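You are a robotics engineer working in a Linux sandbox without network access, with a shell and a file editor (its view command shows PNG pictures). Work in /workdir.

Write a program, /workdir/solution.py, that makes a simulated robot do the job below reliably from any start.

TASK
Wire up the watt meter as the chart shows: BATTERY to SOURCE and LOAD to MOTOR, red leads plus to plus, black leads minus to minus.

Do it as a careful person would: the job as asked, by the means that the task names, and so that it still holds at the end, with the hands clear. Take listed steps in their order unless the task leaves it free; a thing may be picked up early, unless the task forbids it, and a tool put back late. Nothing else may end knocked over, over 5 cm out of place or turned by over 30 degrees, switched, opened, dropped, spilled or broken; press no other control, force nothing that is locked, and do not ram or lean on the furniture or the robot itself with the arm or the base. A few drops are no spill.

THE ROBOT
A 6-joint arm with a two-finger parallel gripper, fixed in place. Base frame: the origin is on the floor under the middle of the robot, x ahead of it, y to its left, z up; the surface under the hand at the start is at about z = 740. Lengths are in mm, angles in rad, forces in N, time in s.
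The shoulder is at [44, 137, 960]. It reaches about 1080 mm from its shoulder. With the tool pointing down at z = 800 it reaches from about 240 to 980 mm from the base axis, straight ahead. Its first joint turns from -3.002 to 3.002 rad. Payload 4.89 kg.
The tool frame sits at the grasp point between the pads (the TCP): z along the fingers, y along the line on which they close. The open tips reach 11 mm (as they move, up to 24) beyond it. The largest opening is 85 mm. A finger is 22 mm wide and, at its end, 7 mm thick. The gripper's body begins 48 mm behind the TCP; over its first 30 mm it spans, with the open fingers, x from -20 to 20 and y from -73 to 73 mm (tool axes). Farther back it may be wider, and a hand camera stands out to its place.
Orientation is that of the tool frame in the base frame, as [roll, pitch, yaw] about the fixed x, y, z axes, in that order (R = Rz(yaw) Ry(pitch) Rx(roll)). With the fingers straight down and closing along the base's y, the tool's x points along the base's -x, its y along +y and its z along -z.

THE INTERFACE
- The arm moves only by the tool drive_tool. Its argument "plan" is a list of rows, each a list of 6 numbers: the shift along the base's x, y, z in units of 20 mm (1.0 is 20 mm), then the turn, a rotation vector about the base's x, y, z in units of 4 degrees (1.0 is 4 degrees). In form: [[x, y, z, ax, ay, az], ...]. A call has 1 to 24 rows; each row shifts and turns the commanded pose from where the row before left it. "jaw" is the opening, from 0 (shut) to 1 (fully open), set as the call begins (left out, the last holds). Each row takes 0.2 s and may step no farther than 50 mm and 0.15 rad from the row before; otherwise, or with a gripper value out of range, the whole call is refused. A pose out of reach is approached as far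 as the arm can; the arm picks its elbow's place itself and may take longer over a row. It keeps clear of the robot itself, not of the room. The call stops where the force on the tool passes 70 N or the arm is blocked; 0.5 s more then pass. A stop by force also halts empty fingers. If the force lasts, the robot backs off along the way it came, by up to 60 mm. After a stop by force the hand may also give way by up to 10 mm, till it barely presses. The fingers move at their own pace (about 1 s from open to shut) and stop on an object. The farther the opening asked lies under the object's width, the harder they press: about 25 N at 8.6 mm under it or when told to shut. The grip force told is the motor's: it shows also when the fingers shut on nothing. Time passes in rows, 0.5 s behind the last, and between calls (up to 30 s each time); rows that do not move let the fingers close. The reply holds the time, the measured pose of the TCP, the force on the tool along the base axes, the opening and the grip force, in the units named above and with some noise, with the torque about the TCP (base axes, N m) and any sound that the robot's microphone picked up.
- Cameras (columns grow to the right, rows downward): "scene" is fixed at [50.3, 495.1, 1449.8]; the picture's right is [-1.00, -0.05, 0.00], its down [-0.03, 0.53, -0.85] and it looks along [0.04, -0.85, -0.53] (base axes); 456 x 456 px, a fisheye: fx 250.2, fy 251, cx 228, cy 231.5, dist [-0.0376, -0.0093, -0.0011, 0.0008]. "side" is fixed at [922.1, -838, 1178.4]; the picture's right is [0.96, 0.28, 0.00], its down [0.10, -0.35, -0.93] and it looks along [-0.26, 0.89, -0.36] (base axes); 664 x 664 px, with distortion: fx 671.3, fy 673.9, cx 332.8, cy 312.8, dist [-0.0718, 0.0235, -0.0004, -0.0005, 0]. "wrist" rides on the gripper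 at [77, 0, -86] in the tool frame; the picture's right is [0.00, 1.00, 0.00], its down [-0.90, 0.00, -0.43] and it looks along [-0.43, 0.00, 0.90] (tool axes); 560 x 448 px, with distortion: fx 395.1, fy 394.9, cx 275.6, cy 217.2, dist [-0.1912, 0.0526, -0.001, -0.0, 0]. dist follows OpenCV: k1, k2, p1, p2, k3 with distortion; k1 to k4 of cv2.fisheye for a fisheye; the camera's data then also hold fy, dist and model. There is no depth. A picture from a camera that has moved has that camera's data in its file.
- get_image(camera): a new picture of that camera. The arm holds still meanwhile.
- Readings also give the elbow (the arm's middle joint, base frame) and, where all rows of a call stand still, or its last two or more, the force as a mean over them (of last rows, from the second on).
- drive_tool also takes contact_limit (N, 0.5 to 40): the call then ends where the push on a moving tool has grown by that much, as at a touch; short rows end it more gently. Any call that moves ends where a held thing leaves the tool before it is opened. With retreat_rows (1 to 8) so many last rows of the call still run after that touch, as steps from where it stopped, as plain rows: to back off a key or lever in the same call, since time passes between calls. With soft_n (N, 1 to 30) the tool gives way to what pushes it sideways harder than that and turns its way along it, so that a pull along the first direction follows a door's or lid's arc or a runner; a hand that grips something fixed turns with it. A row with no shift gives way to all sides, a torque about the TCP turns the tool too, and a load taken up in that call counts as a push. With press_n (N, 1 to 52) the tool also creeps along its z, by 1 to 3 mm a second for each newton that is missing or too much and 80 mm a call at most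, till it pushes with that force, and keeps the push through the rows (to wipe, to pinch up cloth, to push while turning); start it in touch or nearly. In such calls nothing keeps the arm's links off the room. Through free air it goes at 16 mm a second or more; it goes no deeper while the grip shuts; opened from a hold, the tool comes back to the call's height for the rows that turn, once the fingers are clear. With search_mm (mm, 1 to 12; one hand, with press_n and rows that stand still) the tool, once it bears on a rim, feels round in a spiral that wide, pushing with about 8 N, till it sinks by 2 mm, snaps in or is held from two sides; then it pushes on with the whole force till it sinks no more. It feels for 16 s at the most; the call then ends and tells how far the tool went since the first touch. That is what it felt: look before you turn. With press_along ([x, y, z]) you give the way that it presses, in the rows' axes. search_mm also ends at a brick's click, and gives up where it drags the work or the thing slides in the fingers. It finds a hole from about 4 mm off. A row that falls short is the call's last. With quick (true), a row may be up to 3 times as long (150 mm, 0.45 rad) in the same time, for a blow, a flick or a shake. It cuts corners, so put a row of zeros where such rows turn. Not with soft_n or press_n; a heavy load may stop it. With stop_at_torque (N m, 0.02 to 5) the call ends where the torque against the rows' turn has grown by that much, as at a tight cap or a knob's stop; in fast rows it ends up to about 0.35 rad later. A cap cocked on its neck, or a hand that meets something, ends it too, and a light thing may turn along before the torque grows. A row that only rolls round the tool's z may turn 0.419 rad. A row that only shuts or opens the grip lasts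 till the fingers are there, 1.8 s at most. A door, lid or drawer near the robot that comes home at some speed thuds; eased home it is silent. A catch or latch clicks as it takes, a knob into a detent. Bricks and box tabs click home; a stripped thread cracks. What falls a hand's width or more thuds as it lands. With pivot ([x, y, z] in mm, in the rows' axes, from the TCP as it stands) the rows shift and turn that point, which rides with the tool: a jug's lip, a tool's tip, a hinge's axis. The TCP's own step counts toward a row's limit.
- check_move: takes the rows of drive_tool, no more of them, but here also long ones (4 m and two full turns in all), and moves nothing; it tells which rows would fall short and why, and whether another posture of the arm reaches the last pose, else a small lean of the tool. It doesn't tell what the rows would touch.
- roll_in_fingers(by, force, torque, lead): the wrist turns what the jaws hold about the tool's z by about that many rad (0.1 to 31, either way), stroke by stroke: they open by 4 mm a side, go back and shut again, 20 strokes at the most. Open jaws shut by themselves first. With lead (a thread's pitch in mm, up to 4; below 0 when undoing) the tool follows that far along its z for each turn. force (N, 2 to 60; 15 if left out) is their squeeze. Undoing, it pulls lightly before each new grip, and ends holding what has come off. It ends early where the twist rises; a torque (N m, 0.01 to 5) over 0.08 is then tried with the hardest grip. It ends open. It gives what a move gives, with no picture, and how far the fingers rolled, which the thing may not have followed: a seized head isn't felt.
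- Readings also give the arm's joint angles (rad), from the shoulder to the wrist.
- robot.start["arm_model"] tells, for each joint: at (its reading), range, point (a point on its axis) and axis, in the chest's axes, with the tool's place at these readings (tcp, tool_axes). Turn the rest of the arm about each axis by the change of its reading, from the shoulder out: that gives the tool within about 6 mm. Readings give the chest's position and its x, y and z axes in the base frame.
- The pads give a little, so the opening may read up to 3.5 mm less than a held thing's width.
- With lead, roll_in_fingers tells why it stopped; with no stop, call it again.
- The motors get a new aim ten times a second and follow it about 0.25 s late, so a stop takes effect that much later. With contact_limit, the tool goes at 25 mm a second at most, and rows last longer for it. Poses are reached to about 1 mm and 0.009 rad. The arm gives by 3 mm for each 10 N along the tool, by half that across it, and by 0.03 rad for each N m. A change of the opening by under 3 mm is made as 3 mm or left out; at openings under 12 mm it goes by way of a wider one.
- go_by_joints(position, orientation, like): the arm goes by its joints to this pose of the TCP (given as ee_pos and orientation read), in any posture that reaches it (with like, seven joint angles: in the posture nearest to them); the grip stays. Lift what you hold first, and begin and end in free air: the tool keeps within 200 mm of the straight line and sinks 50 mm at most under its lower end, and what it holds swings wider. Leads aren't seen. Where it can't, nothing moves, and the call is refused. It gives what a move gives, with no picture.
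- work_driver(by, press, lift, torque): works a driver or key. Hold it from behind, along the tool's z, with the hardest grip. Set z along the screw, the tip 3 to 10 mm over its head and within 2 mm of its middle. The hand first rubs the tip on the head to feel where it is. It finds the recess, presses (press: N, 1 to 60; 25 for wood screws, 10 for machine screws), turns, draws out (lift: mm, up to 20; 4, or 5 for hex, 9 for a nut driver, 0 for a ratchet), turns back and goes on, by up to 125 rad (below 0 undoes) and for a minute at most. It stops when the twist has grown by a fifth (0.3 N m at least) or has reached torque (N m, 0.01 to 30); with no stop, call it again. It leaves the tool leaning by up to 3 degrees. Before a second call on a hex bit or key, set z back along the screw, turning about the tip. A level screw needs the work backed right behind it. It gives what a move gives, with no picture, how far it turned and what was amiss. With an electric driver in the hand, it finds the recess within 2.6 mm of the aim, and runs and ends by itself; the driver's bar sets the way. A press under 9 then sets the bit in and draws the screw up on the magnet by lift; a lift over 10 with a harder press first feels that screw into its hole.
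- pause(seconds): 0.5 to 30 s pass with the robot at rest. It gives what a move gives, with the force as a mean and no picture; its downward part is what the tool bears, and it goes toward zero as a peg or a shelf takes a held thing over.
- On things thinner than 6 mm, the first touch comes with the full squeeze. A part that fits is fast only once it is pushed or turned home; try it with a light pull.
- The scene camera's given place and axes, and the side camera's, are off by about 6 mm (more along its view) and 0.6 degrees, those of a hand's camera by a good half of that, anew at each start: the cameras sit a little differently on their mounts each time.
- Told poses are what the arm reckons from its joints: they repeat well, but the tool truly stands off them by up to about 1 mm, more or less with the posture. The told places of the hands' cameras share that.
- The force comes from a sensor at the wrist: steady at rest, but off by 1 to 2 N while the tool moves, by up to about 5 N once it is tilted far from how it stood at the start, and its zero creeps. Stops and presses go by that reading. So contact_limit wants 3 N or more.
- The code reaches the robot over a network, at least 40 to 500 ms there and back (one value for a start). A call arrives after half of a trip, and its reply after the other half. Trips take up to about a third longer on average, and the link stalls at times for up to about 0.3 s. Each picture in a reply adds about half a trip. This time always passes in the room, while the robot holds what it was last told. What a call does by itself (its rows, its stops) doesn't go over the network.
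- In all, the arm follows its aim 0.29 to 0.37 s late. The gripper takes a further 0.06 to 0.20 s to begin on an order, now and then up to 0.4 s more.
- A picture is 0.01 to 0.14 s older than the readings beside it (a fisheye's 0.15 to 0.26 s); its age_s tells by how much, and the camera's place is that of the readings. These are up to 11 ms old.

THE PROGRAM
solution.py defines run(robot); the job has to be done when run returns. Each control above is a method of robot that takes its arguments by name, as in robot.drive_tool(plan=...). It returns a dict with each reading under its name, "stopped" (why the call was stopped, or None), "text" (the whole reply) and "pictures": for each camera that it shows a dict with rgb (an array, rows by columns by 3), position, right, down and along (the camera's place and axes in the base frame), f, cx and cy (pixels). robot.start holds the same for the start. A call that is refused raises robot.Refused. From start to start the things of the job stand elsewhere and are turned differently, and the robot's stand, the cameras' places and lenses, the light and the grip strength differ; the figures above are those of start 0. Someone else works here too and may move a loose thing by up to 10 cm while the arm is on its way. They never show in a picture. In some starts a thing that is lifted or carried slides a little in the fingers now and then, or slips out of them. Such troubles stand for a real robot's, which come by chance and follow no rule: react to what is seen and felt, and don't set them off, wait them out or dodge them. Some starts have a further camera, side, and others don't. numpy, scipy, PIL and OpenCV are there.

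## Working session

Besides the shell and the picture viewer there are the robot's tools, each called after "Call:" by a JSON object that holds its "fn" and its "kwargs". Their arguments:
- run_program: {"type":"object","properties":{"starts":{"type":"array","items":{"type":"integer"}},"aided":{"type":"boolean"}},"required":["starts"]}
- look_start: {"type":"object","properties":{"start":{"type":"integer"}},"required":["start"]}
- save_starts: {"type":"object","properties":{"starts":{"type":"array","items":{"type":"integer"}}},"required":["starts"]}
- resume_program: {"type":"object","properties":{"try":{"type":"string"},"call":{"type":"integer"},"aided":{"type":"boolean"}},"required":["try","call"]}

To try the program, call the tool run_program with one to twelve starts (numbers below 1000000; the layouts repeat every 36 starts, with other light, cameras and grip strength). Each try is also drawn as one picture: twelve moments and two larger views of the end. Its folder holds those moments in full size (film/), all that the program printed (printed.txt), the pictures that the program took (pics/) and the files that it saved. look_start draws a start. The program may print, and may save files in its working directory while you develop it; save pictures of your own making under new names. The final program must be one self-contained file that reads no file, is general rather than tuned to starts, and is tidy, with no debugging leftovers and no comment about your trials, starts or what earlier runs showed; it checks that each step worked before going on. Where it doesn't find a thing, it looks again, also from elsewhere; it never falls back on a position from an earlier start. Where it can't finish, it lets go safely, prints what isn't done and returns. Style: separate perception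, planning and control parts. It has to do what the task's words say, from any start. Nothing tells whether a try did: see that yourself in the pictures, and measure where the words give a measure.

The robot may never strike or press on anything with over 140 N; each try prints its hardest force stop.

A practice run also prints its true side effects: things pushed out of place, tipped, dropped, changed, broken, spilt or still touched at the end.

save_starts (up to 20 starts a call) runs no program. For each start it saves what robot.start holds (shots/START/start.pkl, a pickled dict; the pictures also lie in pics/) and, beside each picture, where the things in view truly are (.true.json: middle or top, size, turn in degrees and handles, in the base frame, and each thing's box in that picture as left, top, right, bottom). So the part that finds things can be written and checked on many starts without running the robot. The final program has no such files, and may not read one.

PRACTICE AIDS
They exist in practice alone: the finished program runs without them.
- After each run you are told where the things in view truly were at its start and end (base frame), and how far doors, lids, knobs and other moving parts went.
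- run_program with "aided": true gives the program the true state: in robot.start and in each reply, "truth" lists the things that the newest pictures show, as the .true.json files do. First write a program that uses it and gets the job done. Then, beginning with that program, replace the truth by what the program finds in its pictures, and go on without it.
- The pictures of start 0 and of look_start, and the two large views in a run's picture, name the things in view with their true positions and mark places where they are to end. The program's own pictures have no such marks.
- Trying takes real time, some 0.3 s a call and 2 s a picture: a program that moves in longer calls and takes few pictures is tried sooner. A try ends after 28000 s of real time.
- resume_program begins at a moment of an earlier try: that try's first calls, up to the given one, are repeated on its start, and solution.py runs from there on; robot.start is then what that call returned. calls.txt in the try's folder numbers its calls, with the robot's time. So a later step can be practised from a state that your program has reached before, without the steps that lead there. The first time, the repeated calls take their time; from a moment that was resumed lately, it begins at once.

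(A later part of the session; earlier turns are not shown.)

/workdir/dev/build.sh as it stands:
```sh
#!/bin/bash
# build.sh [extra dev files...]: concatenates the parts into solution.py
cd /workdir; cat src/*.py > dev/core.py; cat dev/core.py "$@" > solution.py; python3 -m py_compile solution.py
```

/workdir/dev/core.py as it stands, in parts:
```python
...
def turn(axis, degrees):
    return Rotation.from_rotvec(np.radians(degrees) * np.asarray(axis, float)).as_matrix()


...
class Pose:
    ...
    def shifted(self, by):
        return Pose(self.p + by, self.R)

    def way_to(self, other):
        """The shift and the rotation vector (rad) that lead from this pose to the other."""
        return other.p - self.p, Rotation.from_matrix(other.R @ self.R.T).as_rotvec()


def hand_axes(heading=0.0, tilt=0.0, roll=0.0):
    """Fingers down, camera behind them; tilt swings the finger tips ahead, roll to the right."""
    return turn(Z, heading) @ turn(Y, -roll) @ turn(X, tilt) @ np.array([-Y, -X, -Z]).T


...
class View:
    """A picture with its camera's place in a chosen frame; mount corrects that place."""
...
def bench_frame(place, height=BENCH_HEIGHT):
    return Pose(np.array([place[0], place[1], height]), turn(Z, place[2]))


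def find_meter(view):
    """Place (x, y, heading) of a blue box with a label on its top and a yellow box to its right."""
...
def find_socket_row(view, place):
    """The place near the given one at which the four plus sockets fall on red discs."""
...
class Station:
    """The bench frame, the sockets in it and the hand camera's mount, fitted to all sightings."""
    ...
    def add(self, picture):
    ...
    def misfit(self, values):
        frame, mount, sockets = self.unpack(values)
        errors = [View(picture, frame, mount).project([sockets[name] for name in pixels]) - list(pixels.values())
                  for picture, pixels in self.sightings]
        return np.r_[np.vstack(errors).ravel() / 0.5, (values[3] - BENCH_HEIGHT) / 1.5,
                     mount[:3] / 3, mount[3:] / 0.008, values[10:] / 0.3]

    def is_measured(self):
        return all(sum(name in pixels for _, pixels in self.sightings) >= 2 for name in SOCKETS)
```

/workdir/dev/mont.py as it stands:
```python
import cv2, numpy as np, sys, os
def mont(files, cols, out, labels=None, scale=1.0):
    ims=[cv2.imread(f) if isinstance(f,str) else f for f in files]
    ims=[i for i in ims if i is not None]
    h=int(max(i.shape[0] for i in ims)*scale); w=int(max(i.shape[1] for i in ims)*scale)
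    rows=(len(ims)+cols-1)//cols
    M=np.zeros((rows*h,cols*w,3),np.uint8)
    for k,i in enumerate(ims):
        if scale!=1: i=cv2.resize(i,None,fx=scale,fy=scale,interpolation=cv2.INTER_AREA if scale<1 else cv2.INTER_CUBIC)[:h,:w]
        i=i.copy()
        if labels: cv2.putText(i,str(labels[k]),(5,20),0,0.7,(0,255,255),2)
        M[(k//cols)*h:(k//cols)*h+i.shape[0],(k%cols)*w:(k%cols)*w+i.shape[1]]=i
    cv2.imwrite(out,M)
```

View /workdir/view/a.png

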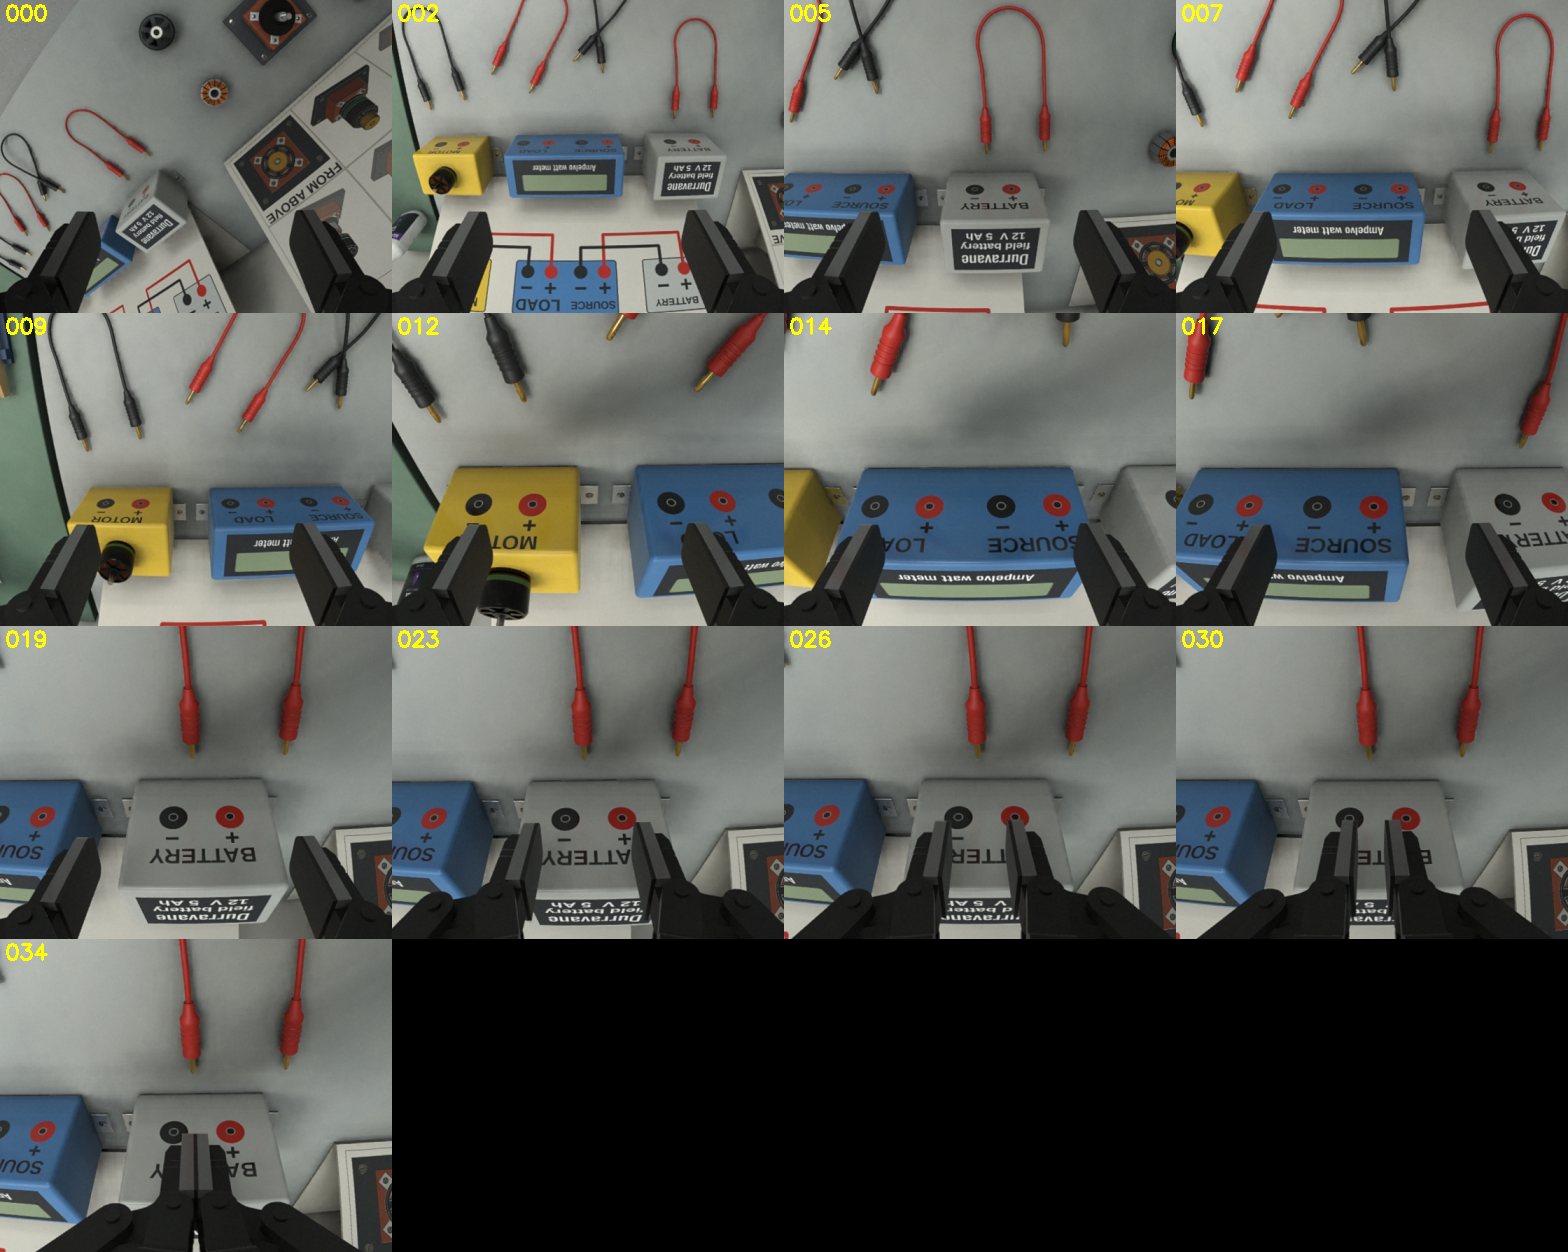

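```bash
cd /workdir && cat > src/50_arm.py <<'E'
# ======================================================================================
# Control: the arm
# ======================================================================================

class Arm:
    """Moves the tool and takes pictures; poses and forces are in the frame that is set."""

    def __init__(self, robot):
        self.robot, self.reading, self.frame = robot, robot.start, Pose()
        self.camera = self.pose.inverse @ View(robot.start["pictures"]["wrist"]).pose

    @property
    def pose(self):
        axes = Rotation.from_euler("xyz", self.reading["orientation"]).as_matrix()
        return self.frame.inverse @ Pose(np.array(self.reading["ee_pos"], float), axes)

    @property
    def force(self):
        return np.array(self.reading.get("mean force", self.reading["force"]), float) @ self.frame.R

    @property
    def opening(self):
        return self.reading["grip_width"]

    def picture(self, camera="wrist"):
        return self.robot.get_image(camera=camera)["pictures"][camera]

    def rows(self, poses, step=40.0, turn_step=0.12):
        rows = []
        for start, end in zip([self.pose, *poses], poses):
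            shift, spin = (self.frame @ start).way_to(self.frame @ end)
            count = int(max(np.linalg.norm(shift) / step, np.linalg.norm(spin) / turn_step)) + 1
            rows += [(np.r_[shift / 20, np.degrees(spin) / 4] / count).tolist()] * count
        return rows

    def can_reach(self, *poses):
        return not self.robot.check_move(plan=self.rows(poses, 500, 1.0))["would fall short"]

    def drive(self, rows, **options):
        """Runs the rows; False if something stopped them."""
        for first in range(0, len(rows), 24):
            self.reading = self.robot.drive_tool(plan=rows[first:first + 24], **options)
            if self.reading["stopped"]:
                return False
        return True

    def go(self, *poses, step=40.0, **options):
        """Goes through the poses in straight lines; True if the last one was reached."""
        if not self.drive(self.rows(poses, step), **options):
            return False
        shift, spin = self.pose.way_to(poses[-1])
        return np.linalg.norm(shift) < 8 and np.linalg.norm(spin) < 0.06

    def shift(self, by, step=40.0, **options):
        return self.drive(self.rows([self.pose.shifted(by)], step), **options)

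    def set_jaws(self, opening, **options):
        self.drive([[0.0] * 6], jaw=opening / 85, **options)

    def looking_from(self, place, heading=0.0, tilt=0.0, roll=0.0):
        axes = hand_axes(heading, tilt, roll)
        return Pose(np.asarray(place, float) - axes @ self.camera.p, axes)

    def looking_at(self, target, distance, heading=0.0, tilt=0.0, roll=0.0):
        line_of_sight = hand_axes(heading, tilt, roll) @ self.camera.R @ Z
        return self.looking_from(target - distance * line_of_sight, heading, tilt, roll)


E
cat > dev/x1.py <<'E'
import pickle, time
np.set_printoptions(suppress=True,precision=2,linewidth=200)
LOG=None
def log(*a):
    global LOG
    LOG=LOG or open('log.txt','w'); print(*a,file=LOG); LOG.flush()
def run(robot):
    arm=Arm(robot)
    place=None
    for k in ('side','wrist','scene'):
        if k in robot.start['pictures'] and place is None: place=find_meter(View(robot.start['pictures'][k]))
    log('start',list(robot.start['pictures']),place)
    if place is None:
        az0=np.degrees(np.arctan2(arm.pose.p[1],arm.pose.p[0]))
        for az in (0,35,70,35,0,-35,-70):
            ok=arm.go(Pose(turn(Z,az)@[560,0,1110],hand_axes(az-90,10)))
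            place=find_meter(View(arm.picture())); log('scan',az,ok,place,arm.reading['joint angles'])
            if place is not None: break
    arm.frame=bench_frame(place)
    def go(p,tag):
        c=arm.can_reach(p); ok=arm.go(p); s,w=arm.pose.way_to(p)
        log(tag,c,ok,s,np.degrees(w),arm.reading['joint angles'],arm.reading['t'],arm.force)
    go(arm.looking_from([0,-170,420]),'over')
    pic=arm.picture(); place=find_meter(View(pic)); log(place); place=find_socket_row(View(pic),place); log(place)
    st=Station(place); st.add(pic); arm.frame=st.frame
    for x,d,h,t in ((-110,330,-15,10),(-175,210,25,15),(-110,210,-30,15),(0,200,0,25),(110,210,30,15),(175,210,-25,15),(110,330,15,10)):
        go(arm.looking_at(np.array([x,0,38.]),d,h,t),'cal')
        st.add(arm.picture()); arm.frame=st.frame
        log('   ',st.values[:7],st.values[7:10]*1000,len(st.sightings),len(st.sightings[-1][1]))
    pics=[];truth=[]
    for x in (170,0,-170):
        go(arm.looking_from([x,-160,400],0,-12),'survey')
        r=robot.get_image(camera='wrist'); pics.append(r['pictures']['wrist']); truth.append(r.get('truth'))
    log(st.is_measured(),np.abs(st.misfit(st.values)[:-31]).mean()*0.5)
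    pickle.dump(dict(values=st.values,pics=pics,truth=truth),open('survey.pkl','wb'))
E
dev/build.sh dev/x1.py
```

```text
(no output)
```

Call:
{"fn": "run_program", "kwargs": {"starts": [0,5,12,16], "aided": true}}

```text
start 0: the program crashed; ended at 1 s after 1 calls; force stops 0; side effects: none; picture: runs/007_start0/film.png
truly, at the start (base frame, mm): red test lead middle [606.0, 17.0, 743.0]; red banana plug middle [635.0, 99.0, 746.0], turned -40.0 degrees; red banana plug middle [681.0, 56.0, 746.0], turned -43.0 degrees; black test lead middle [652.0, -122.0, 749.0]; black banana plug middle [713.0, -74.0, 747.0], turned 144.0 degrees; black banana plug middle [721.0, -98.0, 747.0], turned 92.0 degrees; red test lead middle [733.0, -172.0, 743.0]; red banana plug middle [801.0, -119.0, 746.0], turned -74.0 degrees; red banana plug middle [818.0, -179.0, 746.0], turned -74.0 degrees; black test lead middle [872.0, -286.0, 743.0]; black banana plug middle [890.0, -202.0, 746.0], turned -33.0 degrees; black banana plug middle [942.0, -235.0, 746.0], turned -33.0 degrees; copper stator middle [541.0, 223.0, 751.0], turned -45.0 degrees; large motor bell middle [453.0, 141.0, 756.0], turned -45.0 degrees; brass nut middle [368.0, 184.0, 747.0], turned -45.0 degrees; leaflet middle [586.0, 459.0, 873.0], turned -45.0 degrees
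truly, at the end (base frame, mm): red test lead middle [606.0, 17.0, 743.0]; red banana plug middle [635.0, 99.0, 746.0], turned -40.0 degrees; red banana plug middle [681.0, 56.0, 746.0], turned -43.0 degrees; black test lead middle [652.0, -122.0, 749.0]; black banana plug middle [713.0, -74.0, 747.0], turned 144.0 degrees; black banana plug middle [721.0, -98.0, 747.0], turned 92.0 degrees; red test lead middle [733.0, -172.0, 743.0]; red banana plug middle [801.0, -119.0, 746.0], turned -74.0 degrees; red banana plug middle [818.0, -179.0, 746.0], turned -74.0 degrees; black test lead middle [872.0, -286.0, 743.0]; black banana plug middle [890.0, -202.0, 746.0], turned -33.0 degrees; black banana plug middle [942.0, -235.0, 746.0], turned -33.0 degrees; copper stator middle [541.0, 223.0, 751.0], turned -45.0 degrees; large motor bell middle [453.0, 141.0, 756.0], turned -45.0 degrees; brass nut middle [368.0, 184.0, 747.0], turned -45.0 degrees; leaflet middle [586.0, 459.0, 873.0], turned -45.0 degrees
Traceback (most recent call last):
  File "solution.py", line 393, in run
    go(arm.looking_from([0,-170,420]),'over')
    ~~^^^^^^^^^^^^^^^^^^^^^^^^^^^^^^^^^^^^^^^
  File "solution.py", line 391, in go
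    c=arm.can_reach(p); ok=arm.go(p); s,w=arm.pose.way_to(p)
  File "solution.py", line 339, in can_reach
    return not self.robot.check_move(plan=self.rows(poses, 500, 1.0))["would fall short"]
               ~~~~~~~~~~~~~~~~~~~~~~~~~~~~~~~~~~~~~~~~~~~~~~~~~~~~~~^^^^^^^^^^^^^^^^^^^^
KeyError: 'would fall short'

start 5: the program crashed; ended at 0 s after 1 calls; force stops 0; side effects: none; picture: runs/007_start5/film.png
truly, at the start (base frame, mm): red test lead middle [621.0, -86.0, 743.0]; red banana plug middle [650.0, -5.0, 746.0], turned -41.0 degrees; red banana plug middle [696.0, -45.0, 746.0], turned -41.0 degrees; black test lead middle [709.0, -159.0, 743.0]; black banana plug middle [760.0, -90.0, 746.0], turned -58.0 degrees; black banana plug middle [793.0, -142.0, 746.0], turned -58.0 degrees; red test lead middle [772.0, -294.0, 743.0]; red banana plug middle [801.0, -213.0, 746.0], turned -41.0 degrees; red banana plug middle [848.0, -254.0, 746.0], turned -41.0 degrees; black test lead middle [875.0, -379.0, 743.0]; black banana plug middle [883.0, -293.0, 746.0], turned -26.0 degrees; black banana plug middle [939.0, -321.0, 746.0], turned -26.0 degrees; leaflet middle [621.0, 353.0, 873.0], turned -45.0 degrees; copper stator middle [576.0, 117.0, 751.0], turned -45.0 degrees; large motor bell middle [488.0, 35.0, 756.0], turned -45.0 degrees; brass nut middle [403.0, 78.0, 747.0], turned -45.0 degrees
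truly, at the end (base frame, mm): red test lead middle [621.0, -86.0, 743.0]; red banana plug middle [650.0, -5.0, 746.0], turned -41.0 degrees; red banana plug middle [696.0, -45.0, 746.0], turned -41.0 degrees; black test lead middle [709.0, -159.0, 743.0]; black banana plug middle [760.0, -90.0, 746.0], turned -58.0 degrees; black banana plug middle [793.0, -142.0, 746.0], turned -58.0 degrees; red test lead middle [772.0, -294.0, 743.0]; red banana plug middle [801.0, -213.0, 746.0], turned -41.0 degrees; red banana plug middle [848.0, -254.0, 746.0], turned -41.0 degrees; black test lead middle [875.0, -379.0, 743.0]; black banana plug middle [883.0, -293.0, 746.0], turned -26.0 degrees; black banana plug middle [939.0, -321.0, 746.0], turned -26.0 degrees; leaflet middle [621.0, 353.0, 873.0], turned -45.0 degrees; copper stator middle [576.0, 117.0, 751.0], turned -45.0 degrees; large motor bell middle [488.0, 35.0, 756.0], turned -45.0 degrees; brass nut middle [403.0, 78.0, 747.0], turned -45.0 degrees
Traceback (most recent call last):
  File "solution.py", line 393, in run
    go(arm.looking_from([0,-170,420]),'over')
    ~~^^^^^^^^^^^^^^^^^^^^^^^^^^^^^^^^^^^^^^^
  File "solution.py", line 391, in go
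    c=arm.can_reach(p); ok=arm.go(p); s,w=arm.pose.way_to(p)
  File "solution.py", line 339, in can_reach
    return not self.robot.check_move(plan=self.rows(poses, 500, 1.0))["would fall short"]
               ~~~~~~~~~~~~~~~~~~~~~~~~~~~~~~~~~~~~~~~~~~~~~~~~~~~~~~^^^^^^^^^^^^^^^^^^^^
KeyError: 'would fall short'

start 12: the program crashed; ended at 0 s after 1 calls; force stops 0; side effects: none; picture: runs/007_start12/film.png
truly, at the start (base frame, mm): red test lead middle [265.0, -408.0, 743.0]; red banana plug middle [348.0, -430.0, 746.0], turned -126.0 degrees; red banana plug middle [312.0, -480.0, 746.0], turned -126.0 degrees; black test lead middle [303.0, -530.0, 743.0]; black banana plug middle [388.0, -515.0, 746.0], turned -101.0 degrees; black banana plug middle [376.0, -576.0, 746.0], turned -101.0 degrees; red test lead middle [302.0, -632.0, 743.0]; red banana plug middle [388.0, -624.0, 746.0], turned -106.0 degrees; red banana plug middle [371.0, -683.0, 746.0], turned -106.0 degrees; black test lead middle [249.0, -773.0, 743.0]; black banana plug middle [329.0, -740.0, 746.0], turned -89.0 degrees; black banana plug middle [330.0, -802.0, 746.0], turned -89.0 degrees; large motor bell middle [320.0, -220.0, 756.0], turned -90.0 degrees
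truly, at the end (base frame, mm): red test lead middle [265.0, -408.0, 743.0]; red banana plug middle [348.0, -430.0, 746.0], turned -126.0 degrees; red banana plug middle [312.0, -480.0, 746.0], turned -126.0 degrees; black test lead middle [303.0, -530.0, 743.0]; black banana plug middle [388.0, -515.0, 746.0], turned -101.0 degrees; black banana plug middle [376.0, -576.0, 746.0], turned -101.0 degrees; red test lead middle [302.0, -632.0, 743.0]; red banana plug middle [388.0, -624.0, 746.0], turned -106.0 degrees; red banana plug middle [371.0, -683.0, 746.0], turned -106.0 degrees; black test lead middle [249.0, -773.0, 743.0]; black banana plug middle [329.0, -740.0, 746.0], turned -89.0 degrees; black banana plug middle [330.0, -802.0, 746.0], turned -89.0 degrees; large motor bell middle [320.0, -220.0, 756.0], turned -90.0 degrees
Traceback (most recent call last):
  File "solution.py", line 393, in run
    go(arm.looking_from([0,-170,420]),'over')
    ~~^^^^^^^^^^^^^^^^^^^^^^^^^^^^^^^^^^^^^^^
  File "solution.py", line 391, in go
    c=arm.can_reach(p); ok=arm.go(p); s,w=arm.pose.way_to(p)
  File "solution.py", line 339, in can_reach
    return not self.robot.check_move(plan=self.rows(poses, 500, 1.0))["would fall short"]
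               ~~~~~~~~~~~~~~~~~~~~~~~~~~~~~~~~~~~~~~~~~~~~~~~~~~~~~~^^^^^^^^^^^^^^^^^^^^
KeyError: 'would fall short'

start 16: the program crashed; ended at 0 s after 1 calls; force stops 0; side effects: none; picture: runs/007_start16/film.png
truly, at the start (base frame, mm): red test lead middle [458.0, 218.0, 743.0]; red banana plug middle [440.0, 302.0, 746.0], turned -9.0 degrees; red banana plug middle [501.0, 293.0, 746.0], turned -9.0 degrees; black test lead middle [512.0, 353.0, 743.0]; black banana plug middle [455.0, 419.0, 746.0], turned 20.0 degrees; black banana plug middle [514.0, 440.0, 746.0], turned 20.0 degrees; red test lead middle [657.0, 323.0, 743.0]; red banana plug middle [650.0, 409.0, 746.0], turned -17.0 degrees; red banana plug middle [710.0, 391.0, 746.0], turned -17.0 degrees; black test lead middle [773.0, 288.0, 743.0]; black banana plug middle [753.0, 372.0, 746.0], turned -8.0 degrees; black banana plug middle [815.0, 364.0, 746.0], turned -7.0 degrees; wiring chart middle [610.0, 644.0, 873.0], turned 0.0 degrees; large motor bell middle [220.0, 320.0, 756.0], turned 0.0 degrees; copper stator middle [225.0, 440.0, 751.0], turned 0.0 degrees
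truly, at the end (base frame, mm): red test lead middle [458.0, 218.0, 743.0]; red banana plug middle [440.0, 302.0, 746.0], turned -9.0 degrees; red banana plug middle [501.0, 293.0, 746.0], turned -9.0 degrees; black test lead middle [512.0, 353.0, 743.0]; black banana plug middle [455.0, 419.0, 746.0], turned 20.0 degrees; black banana plug middle [514.0, 440.0, 746.0], turned 20.0 degrees; red test lead middle [657.0, 323.0, 743.0]; red banana plug middle [650.0, 409.0, 746.0], turned -17.0 degrees; red banana plug middle [710.0, 391.0, 746.0], turned -17.0 degrees; black test lead middle [773.0, 288.0, 743.0]; black banana plug middle [753.0, 372.0, 746.0], turned -8.0 degrees; black banana plug middle [815.0, 364.0, 746.0], turned -7.0 degrees; wiring chart middle [610.0, 644.0, 873.0], turned 0.0 degrees; large motor bell middle [220.0, 320.0, 756.0], turned 0.0 degrees; copper stator middle [225.0, 440.0, 751.0], turned 0.0 degrees
Traceback (most recent call last):
  File "solution.py", line 393, in run
    go(arm.looking_from([0,-170,420]),'over')
    ~~^^^^^^^^^^^^^^^^^^^^^^^^^^^^^^^^^^^^^^^
  File "solution.py", line 391, in go
    c=arm.can_reach(p); ok=arm.go(p); s,w=arm.pose.way_to(p)
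  File "solution.py", line 339, in can_reach
    return not self.robot.check_move(plan=self.rows(poses, 500, 1.0))["would fall short"]
               ~~~~~~~~~~~~~~~~~~~~~~~~~~~~~~~~~~~~~~~~~~~~~~~~~~~~~~^^^^^^^^^^^^^^^^^^^^
KeyError: 'would fall short'
```

```bash
cd /workdir && sed -i 's/1.0))\["would fall short"\]/1.0)).get("would fall short")/' src/50_arm.py && dev/build.sh dev/x1.py
```

```text
(no output)
```

Call:
{"fn": "run_program", "kwargs": {"starts": [0], "aided": true}}

```text
start 0: the program ran to its end; ended at 38 s after 33 calls; force stops 0; side effects: none; picture: runs/008_start0/film.png
truly, at the start (base frame, mm): red test lead middle [606.0, 17.0, 743.0]; red banana plug middle [635.0, 99.0, 746.0], turned -40.0 degrees; red banana plug middle [681.0, 56.0, 746.0], turned -43.0 degrees; black test lead middle [652.0, -122.0, 749.0]; black banana plug middle [713.0, -74.0, 747.0], turned 144.0 degrees; black banana plug middle [721.0, -98.0, 747.0], turned 92.0 degrees; red test lead middle [733.0, -172.0, 743.0]; red banana plug middle [801.0, -119.0, 746.0], turned -74.0 degrees; red banana plug middle [818.0, -179.0, 746.0], turned -74.0 degrees; black test lead middle [872.0, -286.0, 743.0]; black banana plug middle [890.0, -202.0, 746.0], turned -33.0 degrees; black banana plug middle [942.0, -235.0, 746.0], turned -33.0 degrees; copper stator middle [541.0, 223.0, 751.0], turned -45.0 degrees; large motor bell middle [453.0, 141.0, 756.0], turned -45.0 degrees; brass nut middle [368.0, 184.0, 747.0], turned -45.0 degrees; leaflet middle [586.0, 459.0, 873.0], turned -45.0 degrees
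truly, at the end (base frame, mm): red test lead middle [606.0, 17.0, 743.0]; red banana plug middle [635.0, 99.0, 746.0], turned -40.0 degrees; red banana plug middle [681.0, 56.0, 746.0], turned -43.0 degrees; black test lead middle [652.0, -122.0, 749.0]; black banana plug middle [713.0, -74.0, 747.0], turned 144.0 degrees; black banana plug middle [721.0, -98.0, 747.0], turned 92.0 degrees; red test lead middle [733.0, -172.0, 743.0]; red banana plug middle [801.0, -119.0, 746.0], turned -74.0 degrees; red banana plug middle [818.0, -179.0, 746.0], turned -74.0 degrees; black test lead middle [872.0, -286.0, 743.0]; black banana plug middle [890.0, -202.0, 746.0], turned -33.0 degrees; black banana plug middle [942.0, -235.0, 746.0], turned -33.0 degrees; large motor bell middle [453.0, 141.0, 756.0], turned -45.0 degrees; copper stator middle [541.0, 223.0, 751.0], turned -45.0 degrees; wiring chart middle [957.0, 95.0, 873.0], turned -45.0 degrees; brass nut middle [368.0, 184.0, 747.0], turned -45.0 degrees
```

```bash
cd /workdir && cat runs/008_start0/log.txt; python3 -c "
import sys,glob; sys.path.insert(0,'dev')
from mont import mont
fs=sorted(glob.glob('runs/008_start0/pics/*wrist.png'));mont(fs,4,'view/a.png',[f[-13:-10] for f in fs],0.7)"
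```

```text
start ['scene', 'wrist', 'side'] [833. -26. 314.]
over True True [-0.09 -0.05 -0.4 ] [-0.   -0.32  0.02] [-0.318, 0.517, 0.0, 1.089, 1.6, 1.567, -1.086] 3.4 [-0.43  0.42  0.2 ]
[833. -20. 313.]
[840.  -19.  315.4]
cal True True [-0.18 -0.37  0.12] [0.18 0.34 0.18] [-0.258, 0.262, 0.0, 1.754, 2.145, 1.454, -0.778] 6.7 [-0.71  0.15  0.3 ]
    [834.38 -25.46 315.17 741.04  -0.4   -4.08   3.07] [8.93 0.55 3.96] 2 7
cal True True [ 0.52 -0.33 -0.35] [ 0.03 -0.08 -0.07] [-0.215, 0.459, 0.0, 1.754, 2.246, 1.311, -1.436] 10.1 [0.07 0.78 0.1 ]
    [834.49 -25.23 315.16 741.    -0.12  -4.05   3.31] [8.48 0.17 4.23] 3 3
cal True True [-0.13  0.25 -0.38] [ 0.11 -0.02 -0.11] [-0.183, 0.463, 0.0, 1.815, 2.513, 1.457, -0.438] 14.2 [-0.92  0.36  0.5 ]
    [834.7  -25.25 315.18 741.08  -0.44  -4.2    3.43] [7.66 0.62 3.97] 4 6
cal True True [-0.68  1.    0.8 ] [-0.1  -0.08 -0.15] [-0.394, 0.653, 0.0, 1.564, 2.391, 1.166, -1.148] 17.3 [-0.28  0.28  0.1 ]
    [834.69 -25.55 315.04 740.42  -0.48  -4.42   3.66] [8.06 0.2  5.89] 5 4
cal True True [ 0.51 -0.47  0.14] [-0.11 -0.17  0.1 ] [-0.396, 0.995, 0.0, 0.778, 1.738, 1.309, -1.709] 20.4 [-0.64  0.35  0.6 ]
    [834.59 -25.62 315.04 740.41  -0.43  -4.51   3.76] [ 8.1  -0.15  5.99] 6 6
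cal True True [-0.13  0.09 -0.18] [0.4  0.21 0.05] [-0.387, 0.939, 0.0, 0.946, 2.082, 1.405, -0.721] 24.4 [-0.28  0.14 -0.5 ]
    [834.67 -25.59 315.06 740.36  -0.53  -4.52   3.88] [8.   0.02 5.76] 7 3
cal True True [0.02 0.05 0.29] [-0.06 -0.11  0.14] [-0.447, 0.829, 0.0, 0.831, 1.672, 1.395, -1.492] 27.8 [-0.35  0.64 -0.4 ]
    [834.67 -25.53 315.08 740.48  -0.54  -4.24   3.77] [8.84 0.24 5.43] 8 6
survey False False [ 6.54 -0.47 11.44] [-3.92 -0.18 -2.67] [-0.375, 1.126, 0.0, 0.108, 1.18, 1.703, -1.206] 30.8 [-0.92  0.92 -0.1 ]
survey True True [ 0.31  0.43 -0.56] [0.09 0.09 0.16] [-0.265, 0.595, 0.0, 1.038, 1.529, 1.754, -1.04] 33.9 [-0.28  0.71 -0.3 ]
survey True True [ 0.09  0.27 -0.36] [0.09 0.09 0.05] [-0.124, 0.295, 0.0, 1.475, 1.639, 1.738, -0.897] 37.0 [-0.49  1.2   0.4 ]
True 0.10890740448925915
```

View /workdir/view/a.png

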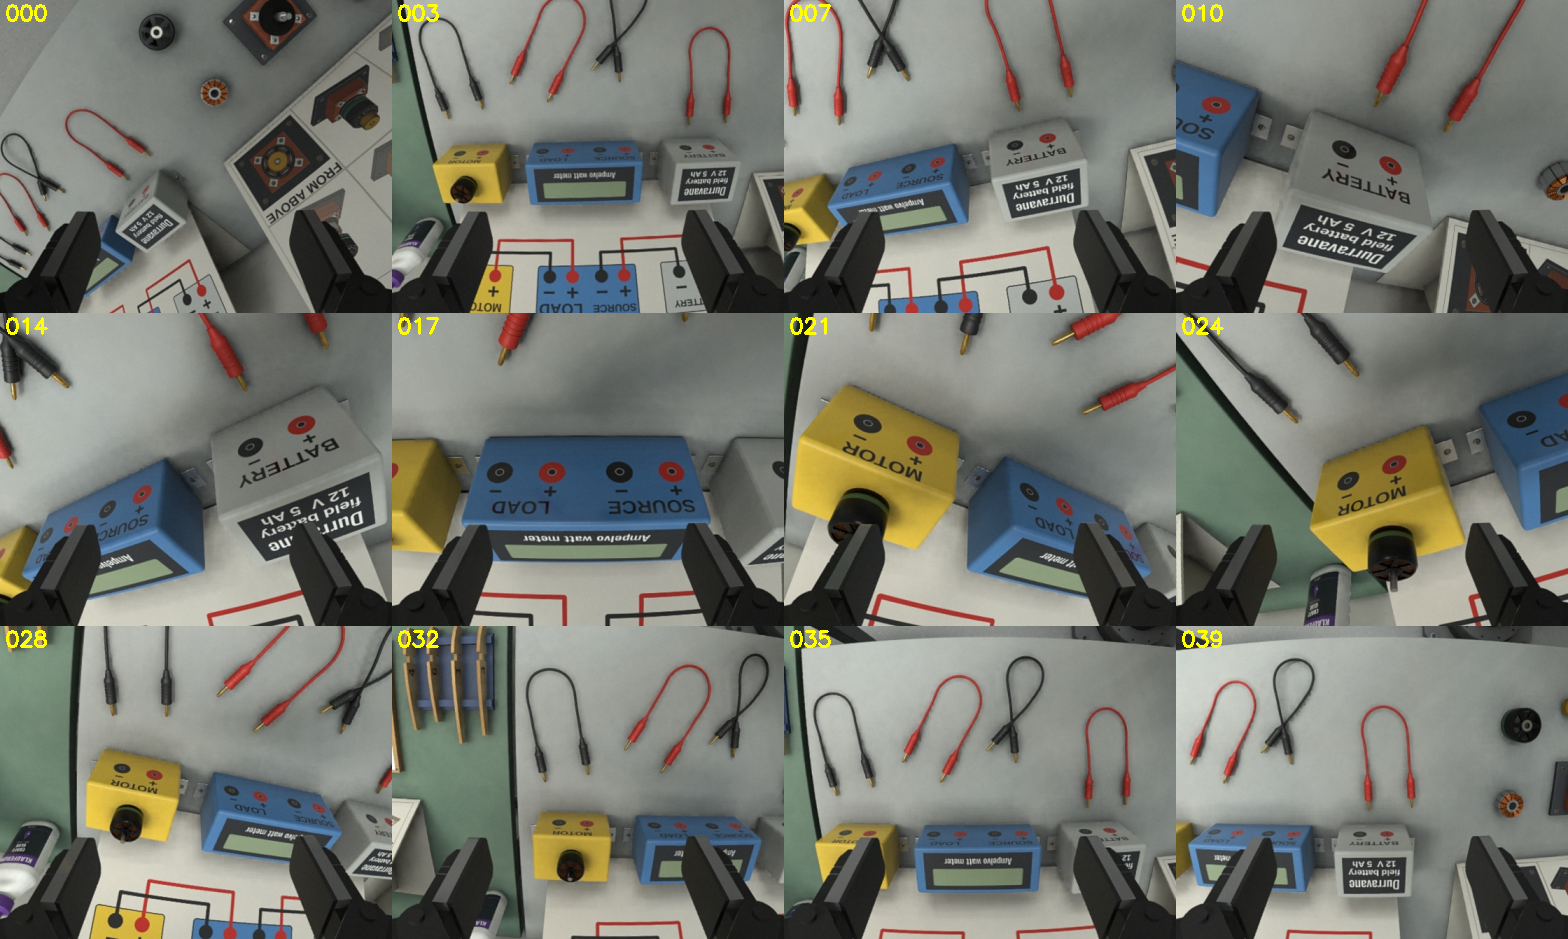

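```bash
cd /workdir && python3 - <<'E'
s=open('dev/x1.py').read()
s=s.replace("for x in (170,0,-170):","for x,r in ((90,10),(-45,3),(-180,0)):").replace("arm.looking_from([x,-160,400],0,-12)","arm.looking_from([x,-155,420],0,-12,r)")
s=s.replace("((-110,330,-15,10),(-175,210,25,15),(-110,210,-30,15),(0,200,0,25),(110,210,30,15),(175,210,-25,15),(110,330,15,10))","((-110,330,-15,10),(-175,210,30,15),(-110,210,-35,15),(0,200,0,25),(90,210,35,15),(150,210,-35,20))")
open('dev/x1.py','w').write(s)
E
dev/build.sh dev/x1.py
```

```text
(no output)
```

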